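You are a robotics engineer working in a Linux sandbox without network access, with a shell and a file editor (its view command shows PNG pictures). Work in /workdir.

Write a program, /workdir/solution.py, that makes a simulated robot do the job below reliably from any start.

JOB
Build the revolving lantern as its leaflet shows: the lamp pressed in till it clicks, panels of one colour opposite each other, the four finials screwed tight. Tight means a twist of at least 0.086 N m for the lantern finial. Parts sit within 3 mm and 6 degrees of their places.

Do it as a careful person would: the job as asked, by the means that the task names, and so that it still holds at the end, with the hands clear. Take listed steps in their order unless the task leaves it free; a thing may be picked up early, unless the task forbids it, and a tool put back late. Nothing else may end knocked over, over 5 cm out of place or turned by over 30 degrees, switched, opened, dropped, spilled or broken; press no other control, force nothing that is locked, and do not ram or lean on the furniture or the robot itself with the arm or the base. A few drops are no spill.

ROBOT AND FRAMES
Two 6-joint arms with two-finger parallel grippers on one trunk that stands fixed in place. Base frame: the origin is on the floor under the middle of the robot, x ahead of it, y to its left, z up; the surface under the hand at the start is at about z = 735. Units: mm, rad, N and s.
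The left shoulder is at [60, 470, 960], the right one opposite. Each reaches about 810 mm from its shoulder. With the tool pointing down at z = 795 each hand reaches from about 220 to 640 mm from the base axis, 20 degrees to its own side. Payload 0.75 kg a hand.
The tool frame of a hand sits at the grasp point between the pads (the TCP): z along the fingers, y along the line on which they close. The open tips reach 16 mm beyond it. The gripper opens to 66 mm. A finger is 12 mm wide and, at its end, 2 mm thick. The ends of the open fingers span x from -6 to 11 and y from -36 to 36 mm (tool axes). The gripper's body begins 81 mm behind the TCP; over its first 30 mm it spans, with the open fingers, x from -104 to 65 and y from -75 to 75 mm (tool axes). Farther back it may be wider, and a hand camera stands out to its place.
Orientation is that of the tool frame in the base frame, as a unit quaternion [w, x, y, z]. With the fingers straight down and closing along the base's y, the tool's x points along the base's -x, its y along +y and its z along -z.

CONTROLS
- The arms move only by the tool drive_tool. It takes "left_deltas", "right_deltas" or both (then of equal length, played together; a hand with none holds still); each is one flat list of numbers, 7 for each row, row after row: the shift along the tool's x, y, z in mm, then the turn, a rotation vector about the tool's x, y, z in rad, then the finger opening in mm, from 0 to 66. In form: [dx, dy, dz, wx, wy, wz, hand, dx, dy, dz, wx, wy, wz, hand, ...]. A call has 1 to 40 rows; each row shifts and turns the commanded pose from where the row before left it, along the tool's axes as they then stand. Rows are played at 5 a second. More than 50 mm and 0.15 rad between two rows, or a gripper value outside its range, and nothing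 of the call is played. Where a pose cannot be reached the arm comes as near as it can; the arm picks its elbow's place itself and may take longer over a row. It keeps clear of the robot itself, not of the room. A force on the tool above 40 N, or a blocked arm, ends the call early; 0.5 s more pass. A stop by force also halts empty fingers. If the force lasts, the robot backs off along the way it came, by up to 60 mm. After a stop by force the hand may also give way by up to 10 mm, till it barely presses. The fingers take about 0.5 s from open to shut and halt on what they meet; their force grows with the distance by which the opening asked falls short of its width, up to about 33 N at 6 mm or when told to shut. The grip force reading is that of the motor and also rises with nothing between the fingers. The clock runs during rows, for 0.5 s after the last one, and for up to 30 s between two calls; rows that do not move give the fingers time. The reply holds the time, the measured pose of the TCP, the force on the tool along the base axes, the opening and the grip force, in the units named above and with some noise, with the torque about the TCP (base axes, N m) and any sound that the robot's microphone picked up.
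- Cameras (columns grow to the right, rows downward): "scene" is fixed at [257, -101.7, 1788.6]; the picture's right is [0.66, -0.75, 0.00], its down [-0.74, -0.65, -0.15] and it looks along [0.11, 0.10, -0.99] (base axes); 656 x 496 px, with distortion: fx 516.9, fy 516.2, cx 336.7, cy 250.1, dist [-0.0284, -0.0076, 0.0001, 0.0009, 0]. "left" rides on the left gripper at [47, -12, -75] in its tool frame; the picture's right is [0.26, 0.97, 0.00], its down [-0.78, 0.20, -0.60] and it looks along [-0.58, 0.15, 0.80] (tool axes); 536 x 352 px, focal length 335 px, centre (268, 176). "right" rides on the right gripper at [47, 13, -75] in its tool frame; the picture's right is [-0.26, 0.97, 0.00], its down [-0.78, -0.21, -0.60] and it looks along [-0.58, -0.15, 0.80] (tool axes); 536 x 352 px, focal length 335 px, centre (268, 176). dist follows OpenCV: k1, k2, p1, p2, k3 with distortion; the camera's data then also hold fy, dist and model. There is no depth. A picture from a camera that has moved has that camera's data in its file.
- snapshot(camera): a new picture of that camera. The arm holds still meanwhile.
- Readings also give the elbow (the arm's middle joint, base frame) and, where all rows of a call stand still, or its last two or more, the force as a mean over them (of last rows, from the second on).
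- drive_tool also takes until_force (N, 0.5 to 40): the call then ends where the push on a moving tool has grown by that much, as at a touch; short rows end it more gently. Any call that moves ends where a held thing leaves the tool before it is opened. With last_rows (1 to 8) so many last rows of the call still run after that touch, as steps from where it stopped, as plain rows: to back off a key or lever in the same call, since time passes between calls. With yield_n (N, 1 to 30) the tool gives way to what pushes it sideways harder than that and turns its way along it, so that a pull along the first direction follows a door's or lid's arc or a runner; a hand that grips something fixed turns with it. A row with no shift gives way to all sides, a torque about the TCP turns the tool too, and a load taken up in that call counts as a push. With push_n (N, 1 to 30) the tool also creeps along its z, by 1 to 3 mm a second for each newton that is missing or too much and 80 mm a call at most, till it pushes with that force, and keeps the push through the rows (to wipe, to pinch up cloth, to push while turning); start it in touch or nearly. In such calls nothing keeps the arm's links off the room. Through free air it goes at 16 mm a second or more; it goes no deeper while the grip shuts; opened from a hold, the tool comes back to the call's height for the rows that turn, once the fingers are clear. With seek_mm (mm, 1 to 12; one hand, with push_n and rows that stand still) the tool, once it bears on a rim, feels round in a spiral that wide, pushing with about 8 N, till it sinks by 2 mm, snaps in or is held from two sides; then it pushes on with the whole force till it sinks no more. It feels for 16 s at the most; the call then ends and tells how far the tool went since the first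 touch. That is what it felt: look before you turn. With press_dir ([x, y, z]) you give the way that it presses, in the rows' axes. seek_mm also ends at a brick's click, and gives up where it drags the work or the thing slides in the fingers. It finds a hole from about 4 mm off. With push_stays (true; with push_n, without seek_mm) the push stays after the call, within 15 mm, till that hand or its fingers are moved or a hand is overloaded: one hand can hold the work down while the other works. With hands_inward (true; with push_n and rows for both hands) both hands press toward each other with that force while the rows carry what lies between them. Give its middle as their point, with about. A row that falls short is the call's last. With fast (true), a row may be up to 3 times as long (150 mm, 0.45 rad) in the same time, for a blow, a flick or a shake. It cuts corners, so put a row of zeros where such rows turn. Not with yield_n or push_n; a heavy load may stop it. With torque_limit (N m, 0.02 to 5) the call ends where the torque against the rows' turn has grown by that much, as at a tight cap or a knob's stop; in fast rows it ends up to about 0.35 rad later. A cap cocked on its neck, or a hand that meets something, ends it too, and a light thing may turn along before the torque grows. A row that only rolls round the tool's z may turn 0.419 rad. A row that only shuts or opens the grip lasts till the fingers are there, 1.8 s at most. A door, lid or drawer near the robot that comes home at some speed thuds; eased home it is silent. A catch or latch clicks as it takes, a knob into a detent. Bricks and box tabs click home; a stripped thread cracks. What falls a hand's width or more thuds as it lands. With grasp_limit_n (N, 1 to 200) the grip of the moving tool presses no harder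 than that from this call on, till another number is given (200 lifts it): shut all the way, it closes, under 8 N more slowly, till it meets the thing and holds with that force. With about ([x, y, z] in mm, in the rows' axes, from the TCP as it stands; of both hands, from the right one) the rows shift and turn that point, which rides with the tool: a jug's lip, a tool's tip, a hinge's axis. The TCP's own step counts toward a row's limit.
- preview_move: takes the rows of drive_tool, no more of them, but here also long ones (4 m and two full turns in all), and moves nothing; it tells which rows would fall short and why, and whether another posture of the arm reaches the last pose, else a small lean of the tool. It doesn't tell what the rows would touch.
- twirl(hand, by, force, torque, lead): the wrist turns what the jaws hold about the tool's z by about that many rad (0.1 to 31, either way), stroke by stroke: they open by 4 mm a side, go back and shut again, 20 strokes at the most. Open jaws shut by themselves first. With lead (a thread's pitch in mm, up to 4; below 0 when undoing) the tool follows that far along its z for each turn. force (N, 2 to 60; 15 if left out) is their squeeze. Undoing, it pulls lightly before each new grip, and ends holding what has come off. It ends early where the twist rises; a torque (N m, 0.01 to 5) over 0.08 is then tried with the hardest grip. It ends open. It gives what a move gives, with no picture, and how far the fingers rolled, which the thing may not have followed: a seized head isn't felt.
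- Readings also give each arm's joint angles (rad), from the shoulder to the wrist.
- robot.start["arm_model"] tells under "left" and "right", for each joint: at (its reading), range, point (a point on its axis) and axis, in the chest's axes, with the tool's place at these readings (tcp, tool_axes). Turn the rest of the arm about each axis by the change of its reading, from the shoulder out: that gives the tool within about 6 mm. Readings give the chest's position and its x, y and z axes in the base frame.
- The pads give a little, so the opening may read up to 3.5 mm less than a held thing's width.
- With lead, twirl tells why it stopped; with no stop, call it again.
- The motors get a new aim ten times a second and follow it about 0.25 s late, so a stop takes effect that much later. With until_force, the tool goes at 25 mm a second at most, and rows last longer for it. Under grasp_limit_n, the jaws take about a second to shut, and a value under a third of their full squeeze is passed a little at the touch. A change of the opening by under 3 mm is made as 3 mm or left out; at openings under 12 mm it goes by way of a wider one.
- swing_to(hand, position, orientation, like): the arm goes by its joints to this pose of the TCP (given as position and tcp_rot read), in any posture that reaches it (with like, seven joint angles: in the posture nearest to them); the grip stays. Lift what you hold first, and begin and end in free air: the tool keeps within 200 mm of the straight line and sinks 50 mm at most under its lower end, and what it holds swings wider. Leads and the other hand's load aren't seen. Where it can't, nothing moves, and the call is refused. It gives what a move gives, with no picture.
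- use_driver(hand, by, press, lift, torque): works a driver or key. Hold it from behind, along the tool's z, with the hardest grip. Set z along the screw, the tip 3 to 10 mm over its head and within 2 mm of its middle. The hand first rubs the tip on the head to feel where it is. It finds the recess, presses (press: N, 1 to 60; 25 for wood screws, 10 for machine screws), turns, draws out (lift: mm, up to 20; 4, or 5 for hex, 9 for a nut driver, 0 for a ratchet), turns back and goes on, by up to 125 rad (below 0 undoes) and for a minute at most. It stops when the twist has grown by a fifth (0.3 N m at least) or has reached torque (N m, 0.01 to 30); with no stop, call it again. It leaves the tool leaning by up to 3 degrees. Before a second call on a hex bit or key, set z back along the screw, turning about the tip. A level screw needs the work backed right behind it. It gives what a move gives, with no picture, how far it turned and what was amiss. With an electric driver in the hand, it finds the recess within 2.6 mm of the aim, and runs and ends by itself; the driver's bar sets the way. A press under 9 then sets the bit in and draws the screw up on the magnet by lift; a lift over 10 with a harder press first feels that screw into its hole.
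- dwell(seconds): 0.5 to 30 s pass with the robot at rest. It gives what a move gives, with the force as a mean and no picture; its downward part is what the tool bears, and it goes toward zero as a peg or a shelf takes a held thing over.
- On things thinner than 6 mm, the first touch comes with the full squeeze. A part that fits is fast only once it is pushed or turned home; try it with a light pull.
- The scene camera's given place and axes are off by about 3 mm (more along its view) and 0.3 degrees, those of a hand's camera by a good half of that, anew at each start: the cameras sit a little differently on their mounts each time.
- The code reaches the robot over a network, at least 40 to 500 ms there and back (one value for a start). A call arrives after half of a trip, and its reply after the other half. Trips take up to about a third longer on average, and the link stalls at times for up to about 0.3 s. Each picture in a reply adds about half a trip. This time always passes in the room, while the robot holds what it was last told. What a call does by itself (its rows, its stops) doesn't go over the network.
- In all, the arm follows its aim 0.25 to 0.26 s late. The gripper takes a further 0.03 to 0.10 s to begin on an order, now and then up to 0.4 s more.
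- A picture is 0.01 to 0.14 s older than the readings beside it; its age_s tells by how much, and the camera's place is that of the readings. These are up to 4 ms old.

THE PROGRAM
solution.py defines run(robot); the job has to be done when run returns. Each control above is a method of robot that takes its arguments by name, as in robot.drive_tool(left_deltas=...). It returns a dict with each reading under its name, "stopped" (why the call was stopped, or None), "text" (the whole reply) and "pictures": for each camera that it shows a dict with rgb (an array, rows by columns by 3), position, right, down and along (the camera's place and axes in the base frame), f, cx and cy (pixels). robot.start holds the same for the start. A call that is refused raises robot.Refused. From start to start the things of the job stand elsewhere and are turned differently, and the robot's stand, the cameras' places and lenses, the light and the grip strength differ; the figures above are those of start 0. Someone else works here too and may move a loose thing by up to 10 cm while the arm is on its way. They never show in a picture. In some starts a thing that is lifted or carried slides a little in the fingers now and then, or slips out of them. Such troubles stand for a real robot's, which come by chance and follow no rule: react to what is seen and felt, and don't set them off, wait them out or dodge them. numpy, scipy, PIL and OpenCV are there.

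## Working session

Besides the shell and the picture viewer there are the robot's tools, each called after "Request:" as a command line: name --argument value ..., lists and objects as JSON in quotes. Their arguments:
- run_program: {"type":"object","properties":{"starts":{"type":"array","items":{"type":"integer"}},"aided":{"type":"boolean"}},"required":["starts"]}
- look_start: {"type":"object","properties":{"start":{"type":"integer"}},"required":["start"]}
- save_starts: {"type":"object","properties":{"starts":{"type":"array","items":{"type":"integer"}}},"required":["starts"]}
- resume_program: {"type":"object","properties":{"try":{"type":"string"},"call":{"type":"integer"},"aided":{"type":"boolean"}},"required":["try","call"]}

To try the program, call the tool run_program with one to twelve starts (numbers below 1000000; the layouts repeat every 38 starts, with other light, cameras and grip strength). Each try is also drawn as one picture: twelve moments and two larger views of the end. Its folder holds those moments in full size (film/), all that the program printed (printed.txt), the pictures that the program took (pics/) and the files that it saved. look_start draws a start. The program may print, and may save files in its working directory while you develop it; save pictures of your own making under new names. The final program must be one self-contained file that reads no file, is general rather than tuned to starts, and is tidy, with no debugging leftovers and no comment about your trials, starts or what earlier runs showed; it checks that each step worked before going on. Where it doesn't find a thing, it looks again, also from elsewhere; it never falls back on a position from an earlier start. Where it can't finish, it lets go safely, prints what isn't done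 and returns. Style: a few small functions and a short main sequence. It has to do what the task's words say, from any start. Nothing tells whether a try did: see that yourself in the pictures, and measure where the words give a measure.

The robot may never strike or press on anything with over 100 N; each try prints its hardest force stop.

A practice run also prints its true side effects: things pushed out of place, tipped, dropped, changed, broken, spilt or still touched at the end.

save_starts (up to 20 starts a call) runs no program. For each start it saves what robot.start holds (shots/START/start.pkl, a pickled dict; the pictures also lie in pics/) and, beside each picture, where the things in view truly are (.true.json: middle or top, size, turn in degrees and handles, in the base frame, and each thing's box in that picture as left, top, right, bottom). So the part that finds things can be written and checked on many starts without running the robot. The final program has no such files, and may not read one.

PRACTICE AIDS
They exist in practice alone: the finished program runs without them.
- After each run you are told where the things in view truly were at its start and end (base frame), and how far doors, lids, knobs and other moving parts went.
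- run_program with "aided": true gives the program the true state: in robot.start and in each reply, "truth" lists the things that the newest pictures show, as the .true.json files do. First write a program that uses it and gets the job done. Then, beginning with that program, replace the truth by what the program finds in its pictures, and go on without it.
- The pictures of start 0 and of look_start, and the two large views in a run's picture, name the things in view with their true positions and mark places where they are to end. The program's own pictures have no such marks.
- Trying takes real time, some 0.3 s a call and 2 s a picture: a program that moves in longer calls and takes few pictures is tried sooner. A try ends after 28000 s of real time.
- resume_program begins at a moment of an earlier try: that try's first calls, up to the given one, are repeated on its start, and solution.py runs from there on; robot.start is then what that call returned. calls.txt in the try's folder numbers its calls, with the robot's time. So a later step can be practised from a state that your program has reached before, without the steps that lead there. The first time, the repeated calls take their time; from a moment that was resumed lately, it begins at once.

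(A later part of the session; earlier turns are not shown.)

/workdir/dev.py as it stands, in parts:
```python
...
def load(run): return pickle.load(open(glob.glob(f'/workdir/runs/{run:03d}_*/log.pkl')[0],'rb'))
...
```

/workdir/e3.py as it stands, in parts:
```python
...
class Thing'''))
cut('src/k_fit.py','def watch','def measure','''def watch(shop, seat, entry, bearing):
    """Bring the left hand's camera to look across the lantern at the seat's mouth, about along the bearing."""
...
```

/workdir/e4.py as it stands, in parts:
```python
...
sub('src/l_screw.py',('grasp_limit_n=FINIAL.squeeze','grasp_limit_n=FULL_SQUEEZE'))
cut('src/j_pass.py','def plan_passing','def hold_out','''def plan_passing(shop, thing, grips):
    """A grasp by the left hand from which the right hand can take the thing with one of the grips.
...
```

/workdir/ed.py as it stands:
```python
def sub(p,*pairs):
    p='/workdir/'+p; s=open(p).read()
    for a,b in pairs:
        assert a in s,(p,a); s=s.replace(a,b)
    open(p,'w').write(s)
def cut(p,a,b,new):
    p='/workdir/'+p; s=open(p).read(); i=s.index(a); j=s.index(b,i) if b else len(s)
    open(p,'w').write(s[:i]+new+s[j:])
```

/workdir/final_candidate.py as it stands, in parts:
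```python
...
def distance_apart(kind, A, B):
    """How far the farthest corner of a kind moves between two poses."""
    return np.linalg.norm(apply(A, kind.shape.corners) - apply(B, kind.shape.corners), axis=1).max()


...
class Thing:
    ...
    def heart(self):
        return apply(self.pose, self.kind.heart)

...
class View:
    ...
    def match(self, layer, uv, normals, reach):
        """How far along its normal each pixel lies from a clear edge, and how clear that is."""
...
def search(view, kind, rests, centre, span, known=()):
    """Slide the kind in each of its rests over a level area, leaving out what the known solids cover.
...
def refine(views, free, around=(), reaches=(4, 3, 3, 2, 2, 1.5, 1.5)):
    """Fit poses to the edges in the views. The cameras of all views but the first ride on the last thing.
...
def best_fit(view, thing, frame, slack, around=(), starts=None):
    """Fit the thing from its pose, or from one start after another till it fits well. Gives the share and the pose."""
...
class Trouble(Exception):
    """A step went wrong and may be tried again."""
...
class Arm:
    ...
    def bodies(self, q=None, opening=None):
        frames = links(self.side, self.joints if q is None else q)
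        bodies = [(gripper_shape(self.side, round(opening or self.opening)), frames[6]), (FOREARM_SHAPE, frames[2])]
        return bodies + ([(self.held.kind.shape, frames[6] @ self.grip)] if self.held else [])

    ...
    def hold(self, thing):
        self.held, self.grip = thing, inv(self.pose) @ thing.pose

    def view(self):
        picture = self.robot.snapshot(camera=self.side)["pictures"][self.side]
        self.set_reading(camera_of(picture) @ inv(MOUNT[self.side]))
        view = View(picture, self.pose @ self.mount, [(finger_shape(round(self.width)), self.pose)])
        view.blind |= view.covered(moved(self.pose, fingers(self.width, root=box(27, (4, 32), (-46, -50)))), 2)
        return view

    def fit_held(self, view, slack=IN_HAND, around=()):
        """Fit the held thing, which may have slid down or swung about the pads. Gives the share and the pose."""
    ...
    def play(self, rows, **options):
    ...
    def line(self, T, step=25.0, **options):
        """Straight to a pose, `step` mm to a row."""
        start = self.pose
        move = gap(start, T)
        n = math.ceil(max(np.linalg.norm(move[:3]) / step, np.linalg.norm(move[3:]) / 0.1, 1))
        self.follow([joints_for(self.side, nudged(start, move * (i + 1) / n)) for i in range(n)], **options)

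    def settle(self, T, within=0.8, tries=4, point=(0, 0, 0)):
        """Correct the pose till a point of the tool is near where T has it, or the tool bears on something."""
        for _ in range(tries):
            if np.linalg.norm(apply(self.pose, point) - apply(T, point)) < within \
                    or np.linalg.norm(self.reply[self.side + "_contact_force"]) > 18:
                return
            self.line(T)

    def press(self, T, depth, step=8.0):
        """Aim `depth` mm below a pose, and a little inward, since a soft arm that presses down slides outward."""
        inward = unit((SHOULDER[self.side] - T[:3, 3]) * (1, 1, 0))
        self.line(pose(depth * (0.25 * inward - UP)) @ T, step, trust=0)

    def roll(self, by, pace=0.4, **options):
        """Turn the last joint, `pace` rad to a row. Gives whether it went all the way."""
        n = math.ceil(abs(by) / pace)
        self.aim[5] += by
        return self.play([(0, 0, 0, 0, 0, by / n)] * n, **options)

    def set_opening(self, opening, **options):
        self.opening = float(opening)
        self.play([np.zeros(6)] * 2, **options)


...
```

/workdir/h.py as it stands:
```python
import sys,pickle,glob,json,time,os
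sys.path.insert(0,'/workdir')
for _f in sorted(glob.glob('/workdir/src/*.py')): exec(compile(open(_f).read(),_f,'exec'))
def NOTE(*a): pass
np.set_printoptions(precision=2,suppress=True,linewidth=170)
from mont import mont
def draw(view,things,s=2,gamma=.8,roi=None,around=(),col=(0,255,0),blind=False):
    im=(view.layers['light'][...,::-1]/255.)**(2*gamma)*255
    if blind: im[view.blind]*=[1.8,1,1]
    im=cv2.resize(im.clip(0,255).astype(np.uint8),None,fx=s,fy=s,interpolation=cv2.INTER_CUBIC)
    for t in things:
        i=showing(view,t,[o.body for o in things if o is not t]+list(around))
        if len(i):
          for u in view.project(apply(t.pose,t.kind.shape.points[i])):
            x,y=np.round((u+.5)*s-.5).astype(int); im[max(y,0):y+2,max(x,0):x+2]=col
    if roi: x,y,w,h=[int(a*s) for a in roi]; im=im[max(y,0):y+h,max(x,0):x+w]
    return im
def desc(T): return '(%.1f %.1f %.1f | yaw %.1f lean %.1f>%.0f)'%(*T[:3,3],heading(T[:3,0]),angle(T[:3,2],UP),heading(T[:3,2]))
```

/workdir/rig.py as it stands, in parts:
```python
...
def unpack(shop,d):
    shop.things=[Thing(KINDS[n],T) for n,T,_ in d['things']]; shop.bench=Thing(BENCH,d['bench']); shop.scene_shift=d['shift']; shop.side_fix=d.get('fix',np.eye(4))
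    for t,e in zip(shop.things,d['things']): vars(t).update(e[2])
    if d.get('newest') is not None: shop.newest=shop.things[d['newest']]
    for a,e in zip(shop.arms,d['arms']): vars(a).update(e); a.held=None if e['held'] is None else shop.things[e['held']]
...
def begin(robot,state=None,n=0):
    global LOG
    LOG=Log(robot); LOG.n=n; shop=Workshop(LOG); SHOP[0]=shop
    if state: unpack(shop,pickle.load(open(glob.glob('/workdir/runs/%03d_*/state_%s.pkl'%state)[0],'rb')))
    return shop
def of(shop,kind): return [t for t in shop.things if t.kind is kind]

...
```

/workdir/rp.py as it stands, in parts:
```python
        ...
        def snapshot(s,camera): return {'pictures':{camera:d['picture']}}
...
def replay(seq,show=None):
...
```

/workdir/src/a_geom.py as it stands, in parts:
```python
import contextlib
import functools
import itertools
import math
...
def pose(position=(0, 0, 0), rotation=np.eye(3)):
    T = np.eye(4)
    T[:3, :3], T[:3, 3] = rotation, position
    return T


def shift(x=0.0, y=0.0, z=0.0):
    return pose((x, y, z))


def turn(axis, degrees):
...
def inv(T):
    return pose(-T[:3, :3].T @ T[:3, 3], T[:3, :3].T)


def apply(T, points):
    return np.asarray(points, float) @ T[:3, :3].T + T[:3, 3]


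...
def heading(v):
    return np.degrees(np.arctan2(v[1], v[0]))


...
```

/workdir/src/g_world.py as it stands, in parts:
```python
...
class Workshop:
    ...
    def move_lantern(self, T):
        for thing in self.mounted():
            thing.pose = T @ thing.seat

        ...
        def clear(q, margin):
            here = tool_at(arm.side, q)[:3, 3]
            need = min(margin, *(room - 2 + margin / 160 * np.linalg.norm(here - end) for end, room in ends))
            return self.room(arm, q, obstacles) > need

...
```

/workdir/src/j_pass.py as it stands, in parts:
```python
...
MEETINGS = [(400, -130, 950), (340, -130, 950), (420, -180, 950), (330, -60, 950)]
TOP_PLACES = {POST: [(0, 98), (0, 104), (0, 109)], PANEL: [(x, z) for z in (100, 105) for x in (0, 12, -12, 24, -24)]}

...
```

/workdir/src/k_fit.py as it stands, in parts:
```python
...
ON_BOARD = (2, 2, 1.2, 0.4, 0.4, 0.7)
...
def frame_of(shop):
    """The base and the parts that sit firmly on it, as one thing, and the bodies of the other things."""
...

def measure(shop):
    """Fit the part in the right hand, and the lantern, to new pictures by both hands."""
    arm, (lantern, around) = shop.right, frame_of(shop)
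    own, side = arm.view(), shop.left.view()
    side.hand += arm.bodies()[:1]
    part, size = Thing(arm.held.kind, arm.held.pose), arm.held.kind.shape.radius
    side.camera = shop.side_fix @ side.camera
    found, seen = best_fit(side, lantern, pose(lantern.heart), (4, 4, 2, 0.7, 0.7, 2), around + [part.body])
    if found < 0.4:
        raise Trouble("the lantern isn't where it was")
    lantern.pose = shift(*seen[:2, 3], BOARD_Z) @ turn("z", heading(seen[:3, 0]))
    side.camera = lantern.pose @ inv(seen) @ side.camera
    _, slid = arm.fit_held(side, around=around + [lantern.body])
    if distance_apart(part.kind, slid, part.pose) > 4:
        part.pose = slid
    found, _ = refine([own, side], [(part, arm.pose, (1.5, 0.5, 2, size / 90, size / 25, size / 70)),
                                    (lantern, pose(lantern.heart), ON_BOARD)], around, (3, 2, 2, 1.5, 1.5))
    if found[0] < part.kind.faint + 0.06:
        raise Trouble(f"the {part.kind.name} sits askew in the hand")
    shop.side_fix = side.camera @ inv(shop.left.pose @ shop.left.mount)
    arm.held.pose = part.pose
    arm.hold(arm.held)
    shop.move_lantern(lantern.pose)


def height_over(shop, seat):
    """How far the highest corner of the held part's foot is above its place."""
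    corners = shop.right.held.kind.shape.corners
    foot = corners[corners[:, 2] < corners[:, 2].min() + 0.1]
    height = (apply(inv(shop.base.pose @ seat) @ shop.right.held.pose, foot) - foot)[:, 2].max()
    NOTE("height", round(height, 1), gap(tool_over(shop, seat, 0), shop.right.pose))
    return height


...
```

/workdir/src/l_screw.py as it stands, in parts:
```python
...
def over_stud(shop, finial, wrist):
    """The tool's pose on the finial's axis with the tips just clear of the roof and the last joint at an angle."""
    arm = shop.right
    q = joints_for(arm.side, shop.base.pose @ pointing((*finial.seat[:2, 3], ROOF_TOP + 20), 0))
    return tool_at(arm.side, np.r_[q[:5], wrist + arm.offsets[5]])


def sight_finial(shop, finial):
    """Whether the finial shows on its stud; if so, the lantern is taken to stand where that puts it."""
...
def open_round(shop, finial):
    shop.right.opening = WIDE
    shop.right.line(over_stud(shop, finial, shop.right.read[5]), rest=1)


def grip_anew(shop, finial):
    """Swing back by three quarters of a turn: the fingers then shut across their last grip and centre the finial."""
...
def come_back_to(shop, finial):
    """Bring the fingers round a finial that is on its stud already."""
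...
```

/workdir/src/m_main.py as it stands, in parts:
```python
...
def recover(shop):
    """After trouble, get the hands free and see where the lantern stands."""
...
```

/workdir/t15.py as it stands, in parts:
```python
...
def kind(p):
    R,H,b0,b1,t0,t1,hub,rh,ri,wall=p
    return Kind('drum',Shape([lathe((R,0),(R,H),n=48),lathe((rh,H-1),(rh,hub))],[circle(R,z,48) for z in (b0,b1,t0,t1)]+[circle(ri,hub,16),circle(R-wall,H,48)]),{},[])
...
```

View /workdir/runs/033_start27/film.png

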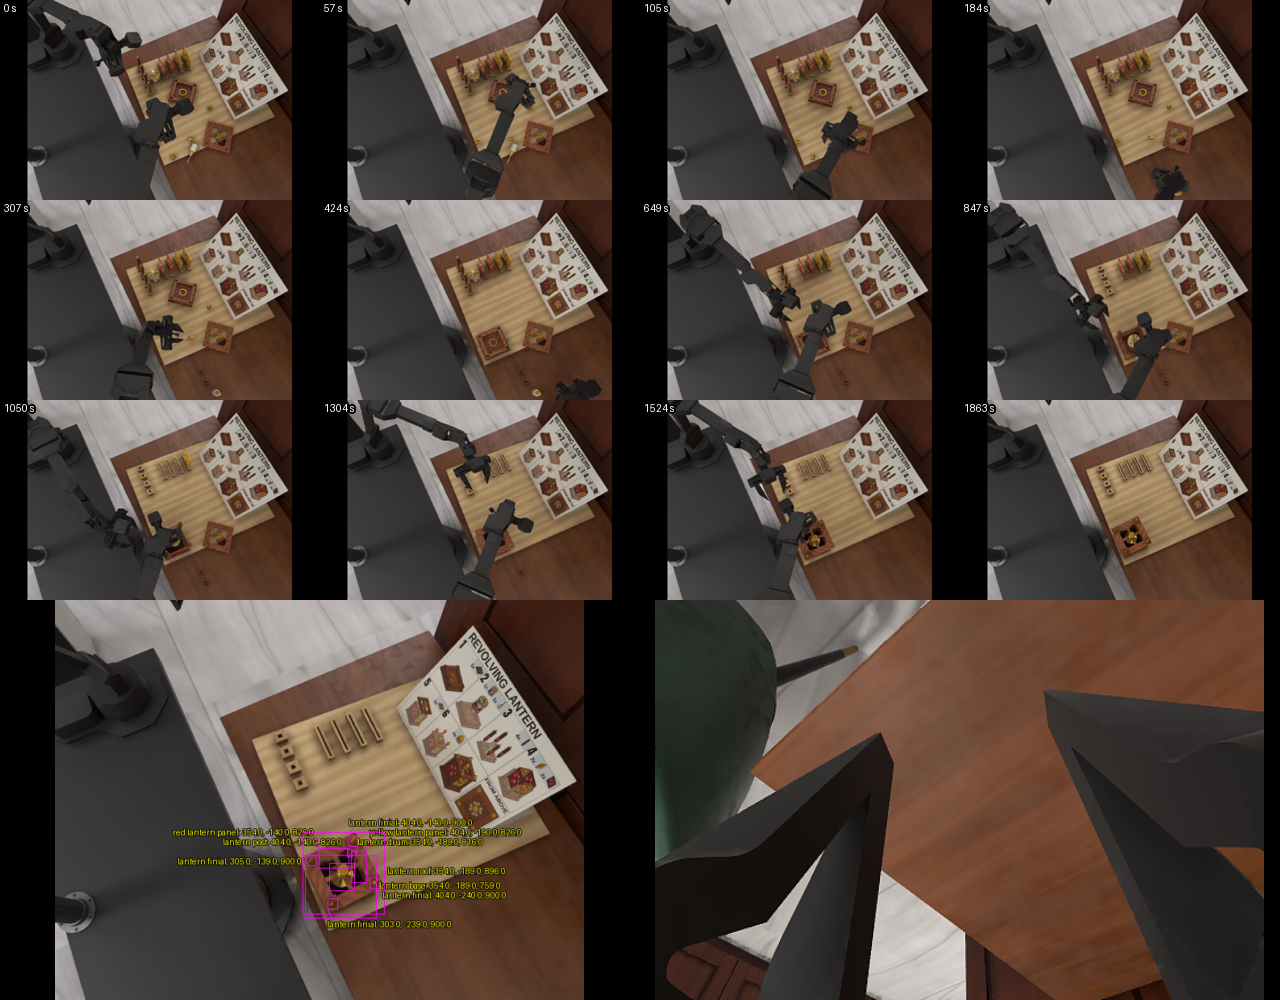

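```bash
cd /workdir && for s in 27 25; do echo == $s; grep -B7 -A5 "TROUBLE" runs/033_start$s/log.txt | grep -v "search" | cut -c1-175; done
```

```text
== 27
[209 447s]   fit v209 drum 0.91 (432.3 141.7 743.5 | yaw -2.7 lean 0.6>39) d[-0.1  0.1 -0.5]
[209 447s] > next_move  drum[433. 142. 792.]
[209 447s] < next_move (G(left [432.8 142.  797.5] tilt0 w54), (344.0 -33.5 744.0 | yaw 0.0 lean 0.0>0)) cpu1
[209 447s] > pick  drum[433. 142. 792.] G(left [432.8 142.  797.5] tilt0 w54)
[211 450s]   fit v211 drum 0.85 (432.3 140.2 743.8 | yaw -2.8 lean 2.1>51) d[ 0.7 -0.5  0.2]
[216 461s] ! pick the fingers missed the drum
[216 461s] NOTE TROUBLE the fingers missed the drum [1.9, -0.8, 2.5]
[218 464s]   fit v218 lantern 0.91 (360.8 -205.6 744.2 | yaw -4.0 lean 0.1>28) d[ 0.5 -0.   0. ]
[220 467s]   fit v220 drum 0.07 (431.9 141.0 743.8 | yaw -2.8 lean 2.1>51) d[-0.4  0.8 -0. ]
--
[885 1640s] NOTE roll 36.02 0 4.71 17.4 [ 0.58 -0.51 19.24] [0.0, -1.2, 5.3]
[888 1645s]   fit v888 finial 0.67 (313.7 -154.3 888.8 | yaw 108.7 lean 0.3>118) d[ 0.2  0.1 -0.2]
[888 1645s] NOTE sight [ 0.2  0.1 -0.2] 4170 0.90981203 [-3.1, -2.8, -1.9]
[892 1659s]   >> drive_tool {'stopped': 'stopped in row 32 (right hand): the held thing left the tool; the commanded pose is now the measured one'}
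[892 1659s] NOTE roll 39.15 0 3.13 0.0 [-0.1   2.28 18.84] [-0.7, -0.9, 0.8]
[895 1662s]   fit v895 finial 0.06 (315.7 -158.0 889.0 | yaw 108.7 lean 0.3>120) d[ 2.  -3.8 -0. ]
[895 1662s] NOTE sight [ 2.  -3.8 -0. ] 4100 0.02043652 [0.0, -2.1, -0.4]
[895 1662s] NOTE TROUBLE the finial doesn't show between the fingers [0.0, -2.1, -0.4]
[899 1668s]   fit v899 lantern 0.67 (353.3 -187.1 745.2 | yaw 0.6 lean 0.1>119) d[ 0.2  0.8 -0.2]
[901 1673s]   fit v901 finial 0.56 (302.8 -138.6 889.0 | yaw 113.5 lean 0.1>35) d[ 0.1 -1.1 -0.1]
[901 1673s] NOTE sight [ 0.1 -1.1 -0.1] 2195 0.859119 [-3.9, -6.2, -1.6]
[905 1677s]   fit v905 finial 0.73 (302.9 -138.3 888.9 | yaw 113.5 lean 0.2>120) d[ 0.1  0.3 -0.3]
== 25
[200 369s] NOTE grip lamp 0.92 [ 0.32  0.29  0.76 -0.02  0.16 -0.01] [-0.5 -0.  -0.8] [-3.5, -3.1, 0.7]
[200 369s]   fit v[199, 200] lamp 0.68 (364.3 -215.0 793.1 | yaw 45.1 lean 0.4>-142) d[ 0.6 -0.4  1. ]; lantern 0.76 (365.1 -214.3 743.9 | yaw 0.0 lean 0.3>-103) d[ 0.4 -0.4 -
[203 371s] NOTE grip lamp 0.78 [-0.74 -0.01 -0.3  -0.02  0.82 -0.  ] [0.5 0.4 0.3] [0.0, 0.2, 2.7]
[203 371s]   fit v[202, 203] lamp 0.67 (366.2 -213.5 769.7 | yaw 44.9 lean 0.5>-129) d[-0.2 -0.1  0.2]; lantern 0.70 (365.0 -214.3 743.9 | yaw 0.1 lean 0.5>-108) d[-0.3  0.1 -
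[206 375s] NOTE peck [0 0] [-0.47  0.01 -0.86  0.29 -0.05  0.09] [0.8, 1.1, 2.4]
[208 375s] NOTE grip lamp 0.42 [-0.09 -0.1  15.   -0.01  0.3   0.  ] [  0.   0. -15.] [0.8, 1.1, 2.4]
[208 375s]   fit v[207, 208] lamp 0.25 (364.8 -214.8 743.2 | yaw 45.1 lean 0.5>57) d[0.1 0.  0.1]; lantern 0.73 (364.8 -214.2 744.3 | yaw 0.2 lean 0.6>-72) d[-0.1 -0.1  0.3]
[209 377s] NOTE TROUBLE the lamp sits askew in the hand [0.5, -0.7, -4.1]
[212 382s]   fit v212 lantern 0.89 (364.2 -215.1 743.4 | yaw -0.1 lean 0.1>121) d[ 0.3 -0.7 -0.5]
[216 387s] NOTE grip lamp 0.91 [-0.3   0.06 -0.76  0.02 -0.04  0.  ] [0.2 0.3 0.8] [-4.4, -3.2, 1.3]
[216 387s]   fit v[215, 216] lamp 0.68 (364.0 -214.5 792.9 | yaw 45.0 lean 0.6>-176) d[ 0.2  0.  -0.2]; lantern 0.76 (364.0 -214.8 743.7 | yaw 0.1 lean 0.3>-99) d[-0.3 -0.  -0
[219 389s] NOTE grip lamp 0.64 [-0.72  0.05 -0.26 -0.03  2.02 -0.01] [0.3 0.4 0.3] [0.3, 1.4, 1.8]
```

```bash
cd /workdir && python - <<'E'
import pickle,glob,re,numpy as np
print(pickle.load(open('runs/033_start25/state_23.pkl','rb'))['n'])
# adopted slides in measure and how well they held
for f in sorted(glob.glob('runs/03[123]_*/log.txt')):
    L=open(f).read().splitlines()
    for a,b in zip(L,L[1:]):
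        m=re.match(r'\[(\d+) .*NOTE grip (\w+) ([\d.]+) \[(.*?)\] \[(.*?)\]',a)
        if m and 'fit v[' in b and np.linalg.norm(np.array(m[5].split(),float))>5.5:
            print(f[5:16],m[1],m[2],m[3],m[5],'->',b.split(']')[2].split()[1],end=' | ')
E
tail -3 runs/033_start25/calls.txt | cut -c1-150; grep -A22 "^#939 " runs/033_start25/replies.txt | cut -c1-150 | head -24
```

```text
940
032_start51 285 lamp 0.44 0.4 0.5 5.6 -> 0.53 | 032_start57 920 lamp 0.62 0.8 0.2 8.1 -> 0.43 | 033_start25 208 lamp 0.42   0.   0. -15. -> 0.25 | 033_start27 438 post 0.67 -1.5 -5.6 -4.8 -> 0.44 | 033_start28 424 panel 0.93 -0.3  0.1 -7.7 -> 0.88 | 033_start33 409 post 0.8 -5.5 -1.  -0.9 -> 0.71 | 033_start70 591 panel 0.91  -1.2  -1.3 -12.5 -> 0.92 | 033_start89 229 lamp 0.55 0.1 0.1 5.5 -> 0.56 | 033_start89 358 post 0.73  2.1  0.3 -5.1 -> 0.70 | 940 1564.2 s snapshot
941 1569.6 s drive_tool
942 1573.7 s drive_tool
#939 drive_tool {'right_deltas': 2}
time_s: 1564.1
left_position: [348.5, -120.0, 979.5]
left_tcp_rot: [0.299, 0.577, 0.73, -0.21]
left_contact_force: [0.3, 1.0, 0.0]
left_moment: [-0.01, 0.0, -0.05]
left_grip_width: 66.0
left_gripper_force: 0.1
left_joint angles: [1.073, 0.635, 0.0, 1.07, 0.218, 0.712, -0.377]
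left_elbow: [167.9, 271.0, 1166.0]
right_position: [414.4, -265.9, 951.3]
right_tcp_rot: [-0.006, 0.719, -0.694, -0.034]
right_contact_force: [0.8, 0.8, -2.4]
right_moment: [-0.05, -0.07, -0.02]
right_grip_width: 43.7
right_gripper_force: 0.0
right_joint angles: [0.489, 0.223, 0.0, 1.649, 0.072, 1.281, -1.14]
right_elbow: [169.8, -411.9, 1239.1]
right joints allow a turn about the tool's z of: [4.189, -1.92]
chest position: [0.0, -0.0, 960.0]
chest axes: [[1.0, 0.0, 0.0], [0.0, 1.0, 0.0], [0.0, 0.0, 1.0]]
#940 snapshot {'camera': 'right'}
taken
```

```bash
cd /workdir && cat rp.py; grep -A8 "^\[438 " runs/033_start27/log.txt | cut -c1-200; ls runs/033_start25/v | grep -E "^020[5-9]"
```

```text
"""replay the two-view measures of a run: python rp.py RUN starts steps"""
from rig import *
import re,h
def sequences(run,start):
    d='/workdir/runs/%03d_start%d/'%(run,start); step=None; seq=[]; out=[]
    for l in open(d+'log.txt'):
        m=re.search(r'=== STEP (\d+)',l)
        if m or 'TROUBLE' in l:
            if seq: out.append((step,seq,bool(m))); seq=[]
            if m: step=int(m[1])
        m=re.search(r'fit v\[(\d+), (\d+)\] (\w+) ',l)
        if m: seq.append([d+'v/%04d_%s.pkl'%(int(m[k]),m[3]) for k in (1,2)])
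    if seq: out.append((step,seq,False))
    return out
def fake(arm,f,e):
    d=pickle.load(open(f,'rb')); d['picture']['rgb']=cv2.imdecode(d['png'],1); arm.width=e['width']; arm.opening=e['opening']
    class R:
        def snapshot(s,camera): return {'pictures':{camera:d['picture']}}
    arm.robot=R(); return d
SEATS={'lamp':[shift(z=12.5)],'drum':[shift(z=39)],'roof':[shift(z=136)],'post':[turn('z',a)@shift(50,50,31) for a in (0,90,180,270)],'panel':[turn('z',a)@shift(0,50,31) for a in (0,90,180,270)],'finial':[turn('z',a)@shift(50,50,148.2) for a in (0,90,180,270)]}
def rel(kind,base,T):
    foot=apply(T,(0,0,kind.shape.corners[:,2].min()))
    r=[apply(inv(base@s),foot)-(0,0,kind.shape.corners[:,2].min()) for s in SEATS[kind.name]]
    return min(r,key=lambda p:np.hypot(*p[:2]))
def replay(seq,show=None):
    st=pickle.load(open(seq[0][0],'rb'))['state']; shop=Workshop(R0); unpack(shop,st); out=[]
    for fo,fs in seq:
        st=pickle.load(open(fo,'rb'))['state']; d=fake(shop.right,fo,st['arms'][1]); fake(shop.left,fs,st['arms'][0]); k=shop.right.held.kind
        old=rel(k,d['things'][1][1],d['things'][0][1])
        try: h.measure(shop); new=rel(k,shop.base.pose,shop.right.held.pose)
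        except Trouble as e: new=np.full(3,np.nan); print(fo[-30:],e)
        out.append((int(fo.split('/')[-1][:4]),old,new,shop.right.grip.copy(),shop.base.pose.copy(),LAST[0]))
        if show is not None: show(out[-1][0],LAST[1],LAST[2])
    return k.name,out
LAST=[None]*3; _r=h.refine
def r_(views,free,*a,**k):
    r=_r(views,free,*a,**k)
    if len(views)>1: LAST[:]=r[0],views,[Thing(t.kind,t.pose) for t,_,_ in free]
    return r
h.refine=r_; h.NOTE=lambda *a:None
def job(a):
    run,s,step,seq,ok=a
    return (s,step,ok,*replay(seq[:2]+seq[2:][-6:]))
if __name__=='__main__':
    import multiprocessing as mp
    cv2.setNumThreads(1)
    run=int(sys.argv[1]); steps=eval(sys.argv[3])
    jobs=[(run,s,*q) for s in eval(sys.argv[2]) for q in sequences(run,s) if q[0] in steps]
    res=mp.Pool(2).map(job,jobs,1); pickle.dump(res,open('rp.pkl','wb'))
    for name in SEATS:
        R=[r for r in res if r[3]==name]
        if not R: continue
        ins=np.array([np.r_[o[1],o[2]] for r in R if r[2] for o in r[4][-(1 if name=='lamp' else 2):]])
        dg=np.array([gap(a[3],b[3]) for r in R for a,b in zip(r[4][1:],r[4][2:])])*[1,1,1,57,57,57]
        db=np.array([gap(a[4],b[4]) for r in R for a,b in zip(r[4][1:],r[4][2:])])*[1,1,1,57,57,57]
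        f=np.array([o[5] for r in R for o in r[4]])
        print(name,len(ins),'old rms',np.sqrt((ins[:,:2]**2).mean(0)),'max %.1f'%np.hypot(*ins[:,:2].T).max(),'new rms',np.sqrt(np.nanmean(ins[:,3:5]**2,0)),'max %.1f'%np.nanmax(np.hypot(*ins[:,3:5].T)),'\n    dgrip',dg.std(0),'dbase',db.std(0),'found',f.mean(0),f.min(0))
[438 846s] NOTE grip post 0.67 [ 3.86  0.92  4.88 -0.23  2.24 -0.07] [-1.5 -5.6 -4.8] [1.1, 0.1, 2.2]
[438 846s]   fit v[437, 438] post 0.44 (406.0 -267.6 783.3 | yaw 85.7 lean 2.4>92) d[ 0.5 -0.8 -0.4]; lantern 0.86 (360.6 -205.7 744.8 | yaw -3.8 lean 0.1>88) d[-0.1  0.2  0.8]
[438 846s] NOTE height 7.6 [-1.29 -4.69  7.13 -2.28 -0.1  -0.5 ] [1.1, 0.1, 2.2]
[439 849s] NOTE height -2.9 [ 1.18 -3.14 -3.05 -0.63 -0.05 -0.28] [0.5, 0.3, 2.1]
[439 849s] NOTE height -2.9 [ 1.18 -3.14 -3.05 -0.63 -0.05 -0.28] [0.5, 0.3, 2.1]
[443 852s]   fit v443 post 0.85 (407.0 -258.7 776.1 | yaw 86.5 lean 0.2>149) d[-0.3  0.2  0.2]
[443 852s] NOTE left post 0.85 [-0.12  0.22  0.22 -0.01 -0.18  0.31] [0.4, 0.1, -4.1]
[443 852s] SAVED 10
[443 852s] === STEP 10 slide in a panel cpu 85
[443 852s] > plan_passing  panel[484. 164. 796.] ..
[443 852s] < plan_passing G(left [485.5 182.  806.7] tilt68 w3) cpu0
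0207_lamp.pkl
0208_lamp.pkl
```

```bash
cd /workdir && python - <<'E'
from ed import *
cut('src/k_fit.py','def measure','def height_over','''def fit_pair(arm, views, part, lantern, around):
    """Fit the held part and the lantern to both hands' views. Gives the part's share, both poses and the side camera's."""
    part, lantern, side = Thing(part.kind, part.pose), Thing(lantern.kind, lantern.pose), copy.copy(views[1])
    size = part.kind.shape.radius
    found, _ = refine([views[0], side], [(part, arm.pose, (1.5, 0.5, 2, size / 90, size / 25, size / 70)),
                                         (lantern, pose(lantern.heart), ON_BOARD)], around, (3, 2, 2, 1.5, 1.5))
    return found[0], part.pose, lantern.pose, side.camera


def measure(shop):
    """Measure the part in the right hand, which may have slid, and the lantern, in new pictures by both hands."""
    arm, part, (lantern, around) = shop.right, shop.right.held, frame_of(shop)
    own, side = arm.view(), shop.left.view()
    side.hand += arm.bodies()[:1]
    side.camera = shop.side_fix @ side.camera
    found, seen = best_fit(side, lantern, pose(lantern.heart), (4, 4, 2, 0.7, 0.7, 2), around + [part.body])
    if found < 0.4:
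        raise Trouble("the lantern isn't where it was")
    lantern.pose = shift(*seen[:2, 3], BOARD_Z) @ turn("z", heading(seen[:3, 0]))
    side.camera = lantern.pose @ inv(seen) @ side.camera
    slid = Thing(part.kind, arm.fit_held(side, around=around + [lantern.body])[1])
    guesses = [part, slid] if distance_apart(part.kind, slid.pose, part.pose) > 4 else [part]
    fitted = [fit_pair(arm, (own, side), guess, lantern, around) for guess in guesses]
    found, part_pose, lantern_pose, camera = max(fitted, key=lambda fit: fit[0])
    if found < part.kind.faint + 0.06:
        raise Trouble(f"the {part.kind.name} sits askew in the hand")
    shop.side_fix, part.pose = camera @ inv(shop.left.pose @ shop.left.mount), part_pose
    arm.hold(part)
    shop.move_lantern(lantern_pose)


''')
sub('src/a_geom.py',('import contextlib\n','import contextlib\nimport copy\n'))
sub('src/k_fit.py',('''"""Fit the held part and the lantern to both hands' views. Gives the part's share, both poses and the side camera's."""''','''"""Fit the held part and the lantern to both views. Gives the part's share, both poses and the side camera's."""'''))
sub('src/j_pass.py',('for z in (100, 105) for x','for z in (100, 96) for x'))
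E
cat > t23.py <<'E'
"""replay the measures in which a slide was adopted"""
from rp import *
import multiprocessing as mp
def events():
  for f in sorted(glob.glob('runs/03[23]_*/log.txt')):
    L=open(f).read().splitlines()
    for a,b in zip(L,L[1:]):
        m=re.match(r'\[(\d+) .*NOTE grip (\w+) ([\d.]+) \[(.*?)\] \[(.*?)\]',a)
        if m and 'fit v[' in b and (np.linalg.norm(np.array(m[5].split(),float))>3.9 or abs(float(m[4].split()[4]))>4):
            n=re.search(r'v\[(\d+), (\d+)\]',b); yield [f[:-7]+'v/%04d_%s.pkl'%(int(n[k]),m[2]) for k in (1,2)]
G=[]; _f=h.fit_pair
def fp(arm,views,part,*a):
    r=_f(arm,views,part,*a); G.append((r[0],apply(r[1],part.kind.heart)-arm.held.heart)); return r
h.fit_pair=fp
def one(fs):
    G.clear(); replay([fs]); return fs[0][5:-4].replace('start','').replace('/v/',' ')+' '+' vs '.join('%.2f %s'%(f,d.round(1)) for f,d in G)
cv2.setNumThreads(1)
for r in mp.Pool(2).imap(one,list(events())):
    if 'vs' in r: print(r)
E
export OMP_NUM_THREADS=1 OPENBLAS_NUM_THREADS=1; timeout 280 python t23.py;  (time SL=16 timeout 280 python t13.py) 2>&1 | grep -E " .|real"; V=1 SL=0 SW=0 python t13.py 13 19 3 4 | sed 's/ d0 s0//g'
```

```text
032_24 0501_panel 0.74 [0.9 2.4 2.3] vs 0.76 [2.7 2.6 2.7]
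032_26 0517_panel 0.91 [1.2 0.1 2.8] vs 0.91 [2.2 0.2 3. ]
032_32 0233_lamp 0.60 [ 0.  -0.  -0.1] vs 0.55 [-0.1 -0.   0.1]
032_32 0238_lamp 0.59 [ 0.2 -0.  -0.2] vs 0.58 [ 0.1 -0.   0.2]
032_37 0391_lamp 0.58 [-0.1 -0.   0.1] vs 0.55 [-0.2 -0.1  0.7]
032_37 0802_finial 0.60 [-0.1  0.5 -1. ] vs 0.66 [ 0.3  1.5 -3.9]
032_51 0284_lamp 0.56 [ 0.2  0.  -0.1] vs 0.54 [ 0.1 -0.   0.1]
032_54 0354_post 0.74 [-0.  -0.1 -3.3] vs 0.73 [-0.  -0.2 -3.3]
032_54 0476_panel 0.77 [-0.9 -1.3 -2.6] vs 0.76 [-1.  -1.5 -3.6]
032_54 0556_panel 0.91 [ 0.2 -1.3 -1.8] vs 0.85 [-1.2 -0.6 -3.4]
032_57 0919_lamp 0.62 [0. 0. 0.] vs 0.48 [0.2 0.2 0.7]
033_25 0207_lamp 0.64 [ 0.1 -0.  -0.2] vs 0.66 [0.2 0.1 0.1]
033_27 0437_post 0.82 [-0.1 -0.   0.2] vs 0.82 [-0.1 -0.1  0.5]
033_28 0226_lamp 0.60 [ 0.2  0.1 -0.2] vs 0.58 [ 0.2  0.1 -0.1]
033_28 0423_panel 0.87 [-0.6 -0.1 -6. ] vs 0.88 [-0.2 -0.2 -7. ]
033_29 0258_lamp 0.65 [-0.   0.1 -0.1] vs 0.66 [-0.   0.   0.4]
033_30 0350_post 0.87 [-0.6  0.3 -1. ] vs 0.87 [-0.6  0.5 -1.3]
033_30 0916_finial 0.68 [-0.9 -0.9  2.3] vs 0.67 [-1.1 -1.3  2.7]
033_31 0447_panel 0.93 [-1.   0.7 -4.7] vs 0.93 [-1.2  0.7 -5.1]
033_31 0521_panel 0.97 [-0.8 -0.5  3.4] vs 0.98 [-0.9 -1.2  4.1]
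033_31 0560_panel 0.95 [-0.6 -1.4  3.5] vs 0.95 [-0.7 -1.8  4. ]
033_33 0272_lamp 0.61 [ 0.4  0.2 -0.9] vs 0.55 [ 0.4  0.2 -1.2]
033_33 0408_post 0.71 [-5.1 -0.9 -1.8] vs 0.71 [-5.1 -0.9 -1.8]
033_33 0478_panel 0.82 [-0.9  0.4  2.3] vs 0.84 [-1.8  0.4  2.2]
033_33 0561_panel 0.89 [ 0.1  1.8 -2.7] vs 0.89 [ 0.2  1.8 -3.2]
033_70 0546_panel 0.95 [-1.2 -0.5  0.8] vs 0.95 [-1.2 -1.5  1.3]
033_70 0590_panel 0.79 [-1.7 -1.5 -5.2] vs 0.92 [ -1.1  -2.  -12.4]
033_89 0228_lamp 0.60 [ 0.1 -0.   0.1] vs 0.60 [ 0.  -0.   0.2]
033_89 0357_post 0.70 [-0.7  0.3 -3.5] vs 0.69 [-0.5  0.2 -4. ]
033_89 0393_post 0.66 [-2.6  1.3 -0.7] vs 0.62 [-2.6  1.3  5.2]
033_89 0401_post 0.76 [-0.1 -0.  -4.6] vs 0.75 [-0.1 -0.1 -4.5]
033_89 0432_panel 0.88 [ 3.9 -0.9 -1.6] vs 0.88 [ 4.6 -1.1 -2.1]
29 pa d10 s-15 (panel has moved in) x0 z96 t24
real	2m32.166s
13 po x0 z98 t0|po x0 z98 t0|po x0 z98 t0|po x0 z98 t0|pa x0 z96 t0|pa x0 z96 t0|pa x0 z100 t0|pa x0 z96 t12
19 po x0 z98 t0|po x0 z98 t0|po x0 z98 t0|po x0 z98 t0|pa x0 z96 t0|pa x0 z96 t0|pa x0 z96 t0|pa x-12 z96 t0
3 po x0 z98 t0|po x0 z98 t0|po x0 z98 t0|po x0 z98 t0|pa x0 z96 t0|pa x0 z96 t0|pa x0 z96 t0|pa x0 z96 t0
4 po x0 z98 t0|po x0 z98 t0|po x0 z98 t0|po x0 z98 t0|pa x0 z96 t0|pa x0 z96 t0|pa x0 z96 t0|pa x0 z96 t12
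```

```bash
cd /workdir && cat > solution.py <<'E'
import sys; sys.path.insert(0,'/workdir')
from rig import *
def yaw(shop,f):
    r=shop.robot.snapshot(camera='right'); ts=[t for t in r['truth'] if 'finial' in t['name']]
    t=min(ts,key=lambda t:np.linalg.norm(np.array(t['centre'][:2])-f.heart[:2])); return t['yaw']
def run(robot):
    shop=begin(robot); d=pickle.load(open('/workdir/runs/033_start25/state_23.pkl','rb')); unpack(shop,d); arm=shop.right
    m=lambda: arm.reply['right_moment'][2]
    for k,f in enumerate(of(shop,FINIAL)):
      try:
        come_back_to(shop,f); arm.roll(0.0001)
        o=['F%d w%.1f m%.2f y%s'%(k,arm.width,m(),yaw(shop,f))]
        for i in range(7):
            arm.roll(0.012 if k%2 else -0.012,0.02); arm.play([np.zeros(6)]*3); o.append('%.3f m%.2f y%s'%(arm.read[5],m(),yaw(shop,f)))
        for i in range(4):
            arm.roll(0.03 if k%2 else -0.03,0.02); arm.play([np.zeros(6)]*3); o.append('%.3f m%.2f y%s'%(arm.read[5],m(),yaw(shop,f)))
        print(' | '.join(o))
        # undo by 1.5 rad and stop again with several limits
        o=[]
        for limit in (0.05,0.07,0.1):
            open_round(shop,f); arm.roll(-arm.read[5]); sight_finial(shop,f); arm.settle(over_stud(shop,f,arm.read[5]),1,3); arm.set_opening(0,grasp_limit_n=FULL_SQUEEZE); arm.press(over_stud(shop,f,arm.read[5]),2.5)
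            y0=yaw(shop,f); arm.roll(-1.6,0.1); a=m(); y1=yaw(shop,f); grip_anew(shop,f); b=arm.read[5]; w=arm.width
            ok=arm.roll(2.6,0.1,torque_limit=limit); o.append('lim%.2f y%s undo m%.2f y%s w%.1f turned %.2f thru%d m%.2f y%s'%(limit,y0,a,y1,w,arm.read[5]-b,ok,m(),yaw(shop,f)))
            for j in range(2):
                b=arm.read[5]; ok=arm.roll(0.8,0.04,torque_limit=0.12); o.append('+%.2f m%.2f y%s'%(arm.read[5]-b,m(),yaw(shop,f)))
        print(' | '.join(o))
        open_round(shop,f); arm.line(arm.pose@shift(z=-45))
      except Trouble as e:
        print('trouble',e); recover(shop)
E
```

```text
(no output)
```

Request:
resume_program --try "033_start25" --call 940 --aided true

```text
start 25: the program ran to its end; ended at 2016 s after 445 calls; force stops 0; side effects: none; picture: runs/034_start25/film.png
truly, at the start (base frame, mm): lantern base middle [612.0, -116.0, 759.0], turned -174.0 degrees; lantern drum middle [339.0, -35.0, 775.0], turned -85.0 degrees; lantern post middle [360.0, 185.0, 815.0], turned -90.0 degrees; lantern post middle [360.0, 135.0, 815.0], turned -90.0 degrees; lantern post middle [360.0, 85.0, 815.0], turned -90.0 degrees; lantern post middle [360.0, 35.0, 815.0], turned -90.0 degrees; red lantern panel middle [463.0, 125.0, 795.0], turned -90.0 degrees; yellow lantern panel middle [559.0, 125.0, 795.0], turned -90.0 degrees; red lantern panel middle [511.0, 125.0, 795.0], turned -90.0 degrees; yellow lantern panel middle [607.0, 125.0, 795.0], turned -90.0 degrees; lantern roof middle [584.0, -310.0, 760.0], turned 52.0 degrees; spindle lamp middle [487.0, -169.0, 758.0], turned 8.0 degrees; lantern finial middle [296.0, -219.0, 753.0], turned 27.0 degrees; lantern finial middle [297.0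, -351.0, 744.0], turned 104.0 degrees; lantern finial middle [450.0, -297.0, 753.0], turned -9.0 degrees; lantern finial middle [305.0, -93.0, 753.0], turned -120.0 degrees
truly, at the end (base frame, mm): lantern base middle [371.0, -214.0, 759.0], turned 177.0 degrees; lantern drum middle [370.0, -214.0, 816.0], turned -102.0 degrees; lantern post middle [423.0, -168.0, 826.0], turned 175.0 degrees; lantern post middle [324.0, -162.0, 826.0], turned -94.0 degrees; lantern post middle [318.0, -261.0, 826.0], turned -4.0 degrees; lantern post middle [418.0, -267.0, 826.0], turned 84.0 degrees; red lantern panel middle [368.0, -264.0, 826.0], turned 177.0 degrees; yellow lantern panel middle [321.0, -212.0, 826.0], turned -93.0 degrees; red lantern panel middle [373.0, -165.0, 826.0], turned 177.0 degrees; yellow lantern panel middle [421.0, -217.0, 826.0], turned -93.0 degrees; lantern roof middle [369.0, -215.0, 896.0], turned 87.0 degrees; lantern finial middle [318.0, -261.0, 900.0], turned -25.0 degrees; lantern finial middle [423.0, -168.0, 900.0], turned -78.0 degrees; lantern finial middle [324.0, -162.0, 900.0], turned -74.0 degrees; lantern finial middle [418.0, -267.0, 900.0], turned 27.0 degrees; lantern work board middle [596.0, -60.0, 749.0], turned -90.0 degrees
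F0 w17.5 m-0.04 y-78.0 | -2.369 m-0.14 y-78.0 | -2.380 m-0.17 y-78.0 | -2.396 m-0.16 y-77.0 | -2.407 m-0.21 y-77.0 | -2.419 m-0.16 y-77.0 | -2.436 m-0.19 y-77.0 | -2.441 m-0.19 y-77.0 | -2.471 m-0.17 y-77.0 | -2.498 m-0.19 y-76.0 | -2.531 m-0.18 y-76.0 | -2.563 m-0.19 y-76.0
lim0.05 y-76.0 undo m-0.13 y-27.0 w16.8 turned 0.60 thru0 m-0.23 y-62.0 | +0.11 m-0.11 y-68.0 | +0.05 m-0.21 y-71.0 | lim0.07 y-71.0 undo m-0.05 y15.0 w16.8 turned 1.39 thru0 m-0.23 y-62.0 | +0.16 m-0.09 y-70.0 | +0.05 m-0.23 y-72.0 | lim0.10 y-73.0 undo m-0.08 y18.0 w17.8 turned 1.52 thru0 m-0.13 y-68.0 | +0.10 m-0.18 y-73.0 | +0.04 m-0.20 y-77.0
F1 w18.0 m-0.03 y-17.0 | -2.374 m0.08 y-17.0 | -2.360 m0.16 y-17.0 | -2.357 m0.21 y-17.0 | -2.346 m0.25 y-18.0 | -2.324 m0.17 y-19.0 | -2.314 m0.16 y-19.0 | -2.304 m0.20 y-19.0 | -2.278 m0.17 y-20.0 | -2.248 m0.19 y-21.0 | -2.213 m0.16 y-21.0 | -2.187 m0.15 y-21.0
lim0.05 y-21.0 undo m-0.11 y64.0 w17.5 turned 0.98 thru0 m-0.12 y9.0 | +0.40 m-0.11 y-14.0 | +0.06 m-0.23 y-16.0 | lim0.07 y-16.0 undo m-0.16 y63.0 w16.8 turned 1.19 thru0 m-0.19 y-7.0 | +0.23 m-0.12 y-20.0 | +0.04 m-0.19 y-23.0 | lim0.10 y-22.0 undo m-0.13 y62.0 w17.3 turned 1.35 thru0 m-0.15 y-15.0 | +0.06 m-0.20 y-20.0 | +0.05 m-0.24 y-23.0
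F2 w16.8 m0.06 y-68.0 | -2.363 m-0.09 y-68.0 | -2.365 m-0.11 y-68.0 | -2.378 m-0.20 y-67.0 | -2.390 m-0.14 y-66.0 | -2.396 m-0.18 y-66.0 | -2.418 m-0.14 y-65.0 | -2.430 m-0.16 y-64.0 | -2.460 m-0.13 y-62.0 | -2.490 m-0.07 y-61.0 | -2.516 m-0.15 y-59.0 | -2.554 m-0.04 y-57.0
lim0.05 y-57.0 undo m-0.11 y31.0 w17.8 turned 1.70 thru0 m-0.22 y-69.0 | +0.08 m-0.14 y-74.0 | +0.05 m-0.18 y-77.0 | lim0.07 y-77.0 undo m-0.14 y-18.0 w16.8 turned 0.82 thru0 m-0.15 y-66.0 | +0.11 m-0.18 y-72.0 | +0.06 m-0.14 y-75.0 | lim0.10 y-75.0 undo m-0.08 y0.0 w18.0 turned 1.22 thru0 m-0.13 y-70.0 | +0.47 m-0.20 y-71.0 | +0.08 m-0.08 y-74.0
F3 w18.0 m0.01 y32.0 | -2.361 m0.13 y32.0 | -2.354 m0.19 y32.0 | -2.336 m0.23 y32.0 | -2.329 m0.19 y32.0 | -2.311 m0.20 y32.0 | -2.308 m0.18 y31.0 | -2.291 m0.20 y31.0 | -2.259 m0.07 y31.0 | -2.233 m0.15 y31.0 | -2.204 m0.12 y31.0 | -2.170 m0.09 y31.0
lim0.05 y31.0 undo m-0.08 y122.0 w18.0 turned 2.02 thru0 m-0.24 y24.0 | +0.03 m-0.21 y23.0 | +0.03 m-0.18 y21.0 | lim0.07 y21.0 undo m-0.12 y96.0 w17.8 turned 1.09 thru0 m-0.17 y36.0 | +0.13 m-0.17 y30.0 | +0.06 m-0.17 y28.0 | lim0.10 y28.0 undo m-0.13 y99.0 w17.8 turned 1.23 thru0 m-0.15 y31.0 | +0.04 m-0.16 y28.0 | +0.05 m-0.14 y27.0
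```

```bash
cd /workdir && cat > solution.py <<'E'
import sys; sys.path.insert(0,'/workdir')
from rig import *
def yaw(shop,f):
    r=shop.robot.snapshot(camera='right'); out=[]
    for name in ('finial','post','roof'):
        ts=[t for t in r['truth'] if name in t['name'] and (name=='roof' or np.linalg.norm(np.array(t['centre'][:2])-f.heart[:2])<20)]
        out.append(ts[0]['yaw'] if ts else np.nan)
    return out
def run(robot):
    shop=begin(robot); d=pickle.load(open('/workdir/runs/033_start25/state_23.pkl','rb')); unpack(shop,d); arm=shop.right
    m=lambda: arm.reply['right_moment'][2]; data=[]
    def regrip(f,at):
        open_round(shop,f); arm.roll(at-arm.read[5]); sight_finial(shop,f); arm.settle(over_stud(shop,f,arm.read[5]),1,3); arm.set_opening(0,grasp_limit_n=FULL_SQUEEZE); arm.press(over_stud(shop,f,arm.read[5]),2.5)
    for k,f in enumerate(of(shop,FINIAL)):
      try:
        come_back_to(shop,f); y0=yaw(shop,f); regrip(f,0.5)
        for rep in range(2):
            arm.roll(-1.5,0.1); regrip(f,-1+.39*rep); rows=[]
            for i in range(34):
                arm.roll(0.06,0.06); rows.append((arm.read[5],m(),arm.width,*yaw(shop,f)))
                if arm.width<15: break
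            data.append((k,y0,np.array(rows))); regrip(f,0.5)
        open_round(shop,f); arm.line(arm.pose@shift(z=-45))
      except Trouble as e:
        print('trouble',e); recover(shop)
    pickle.dump(data,open('tw.pkl','wb')); print([s for s in arm.sounds if s])
E
```

```text
(no output)
```

Request:
resume_program --try "033_start25" --call 940 --aided true

```text
start 25: the program ran to its end; ended at 2008 s after 726 calls; force stops 0; side effects: none; picture: runs/035_start25/film.png
truly, at the start (base frame, mm): lantern base middle [612.0, -116.0, 759.0], turned -174.0 degrees; lantern drum middle [339.0, -35.0, 775.0], turned -85.0 degrees; lantern post middle [360.0, 185.0, 815.0], turned -90.0 degrees; lantern post middle [360.0, 135.0, 815.0], turned -90.0 degrees; lantern post middle [360.0, 85.0, 815.0], turned -90.0 degrees; lantern post middle [360.0, 35.0, 815.0], turned -90.0 degrees; red lantern panel middle [463.0, 125.0, 795.0], turned -90.0 degrees; yellow lantern panel middle [559.0, 125.0, 795.0], turned -90.0 degrees; red lantern panel middle [511.0, 125.0, 795.0], turned -90.0 degrees; yellow lantern panel middle [607.0, 125.0, 795.0], turned -90.0 degrees; lantern roof middle [584.0, -310.0, 760.0], turned 52.0 degrees; spindle lamp middle [487.0, -169.0, 758.0], turned 8.0 degrees; lantern finial middle [296.0, -219.0, 753.0], turned 27.0 degrees; lantern finial middle [297.0, -351.0, 744.0], turned 104.0 degrees; lantern finial middle [450.0, -297.0, 753.0], turned -9.0 degrees; lantern finial middle [305.0, -93.0, 753.0], turned -120.0 degrees
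truly, at the end (base frame, mm): lantern base middle [373.0, -212.0, 759.0], turned 177.0 degrees; lantern drum middle [372.0, -211.0, 816.0], turned -103.0 degrees; lantern post middle [425.0, -165.0, 827.0], turned 175.0 degrees; lantern post middle [320.0, -259.0, 826.0], turned -3.0 degrees; lantern post middle [420.0, -264.0, 826.0], turned 86.0 degrees; red lantern panel middle [370.0, -262.0, 826.0], turned 177.0 degrees; yellow lantern panel middle [423.0, -214.0, 826.0], turned -93.0 degrees; lantern roof middle [372.0, -212.0, 896.0], turned 87.0 degrees; lantern finial middle [320.0, -259.0, 900.0], turned -27.0 degrees; lantern finial middle [425.0, -165.0, 900.0], turned -95.0 degrees; lantern finial middle [326.0, -159.0, 900.0], turned -83.0 degrees; lantern finial middle [421.0, -264.0, 900.0], turned 20.0 degrees; lantern work board middle [596.0, -60.0, 749.0], turned -90.0 degrees; lantern leaflet middle [795.0, -60.0, 877.0], turned -90.0 degrees
[]
```

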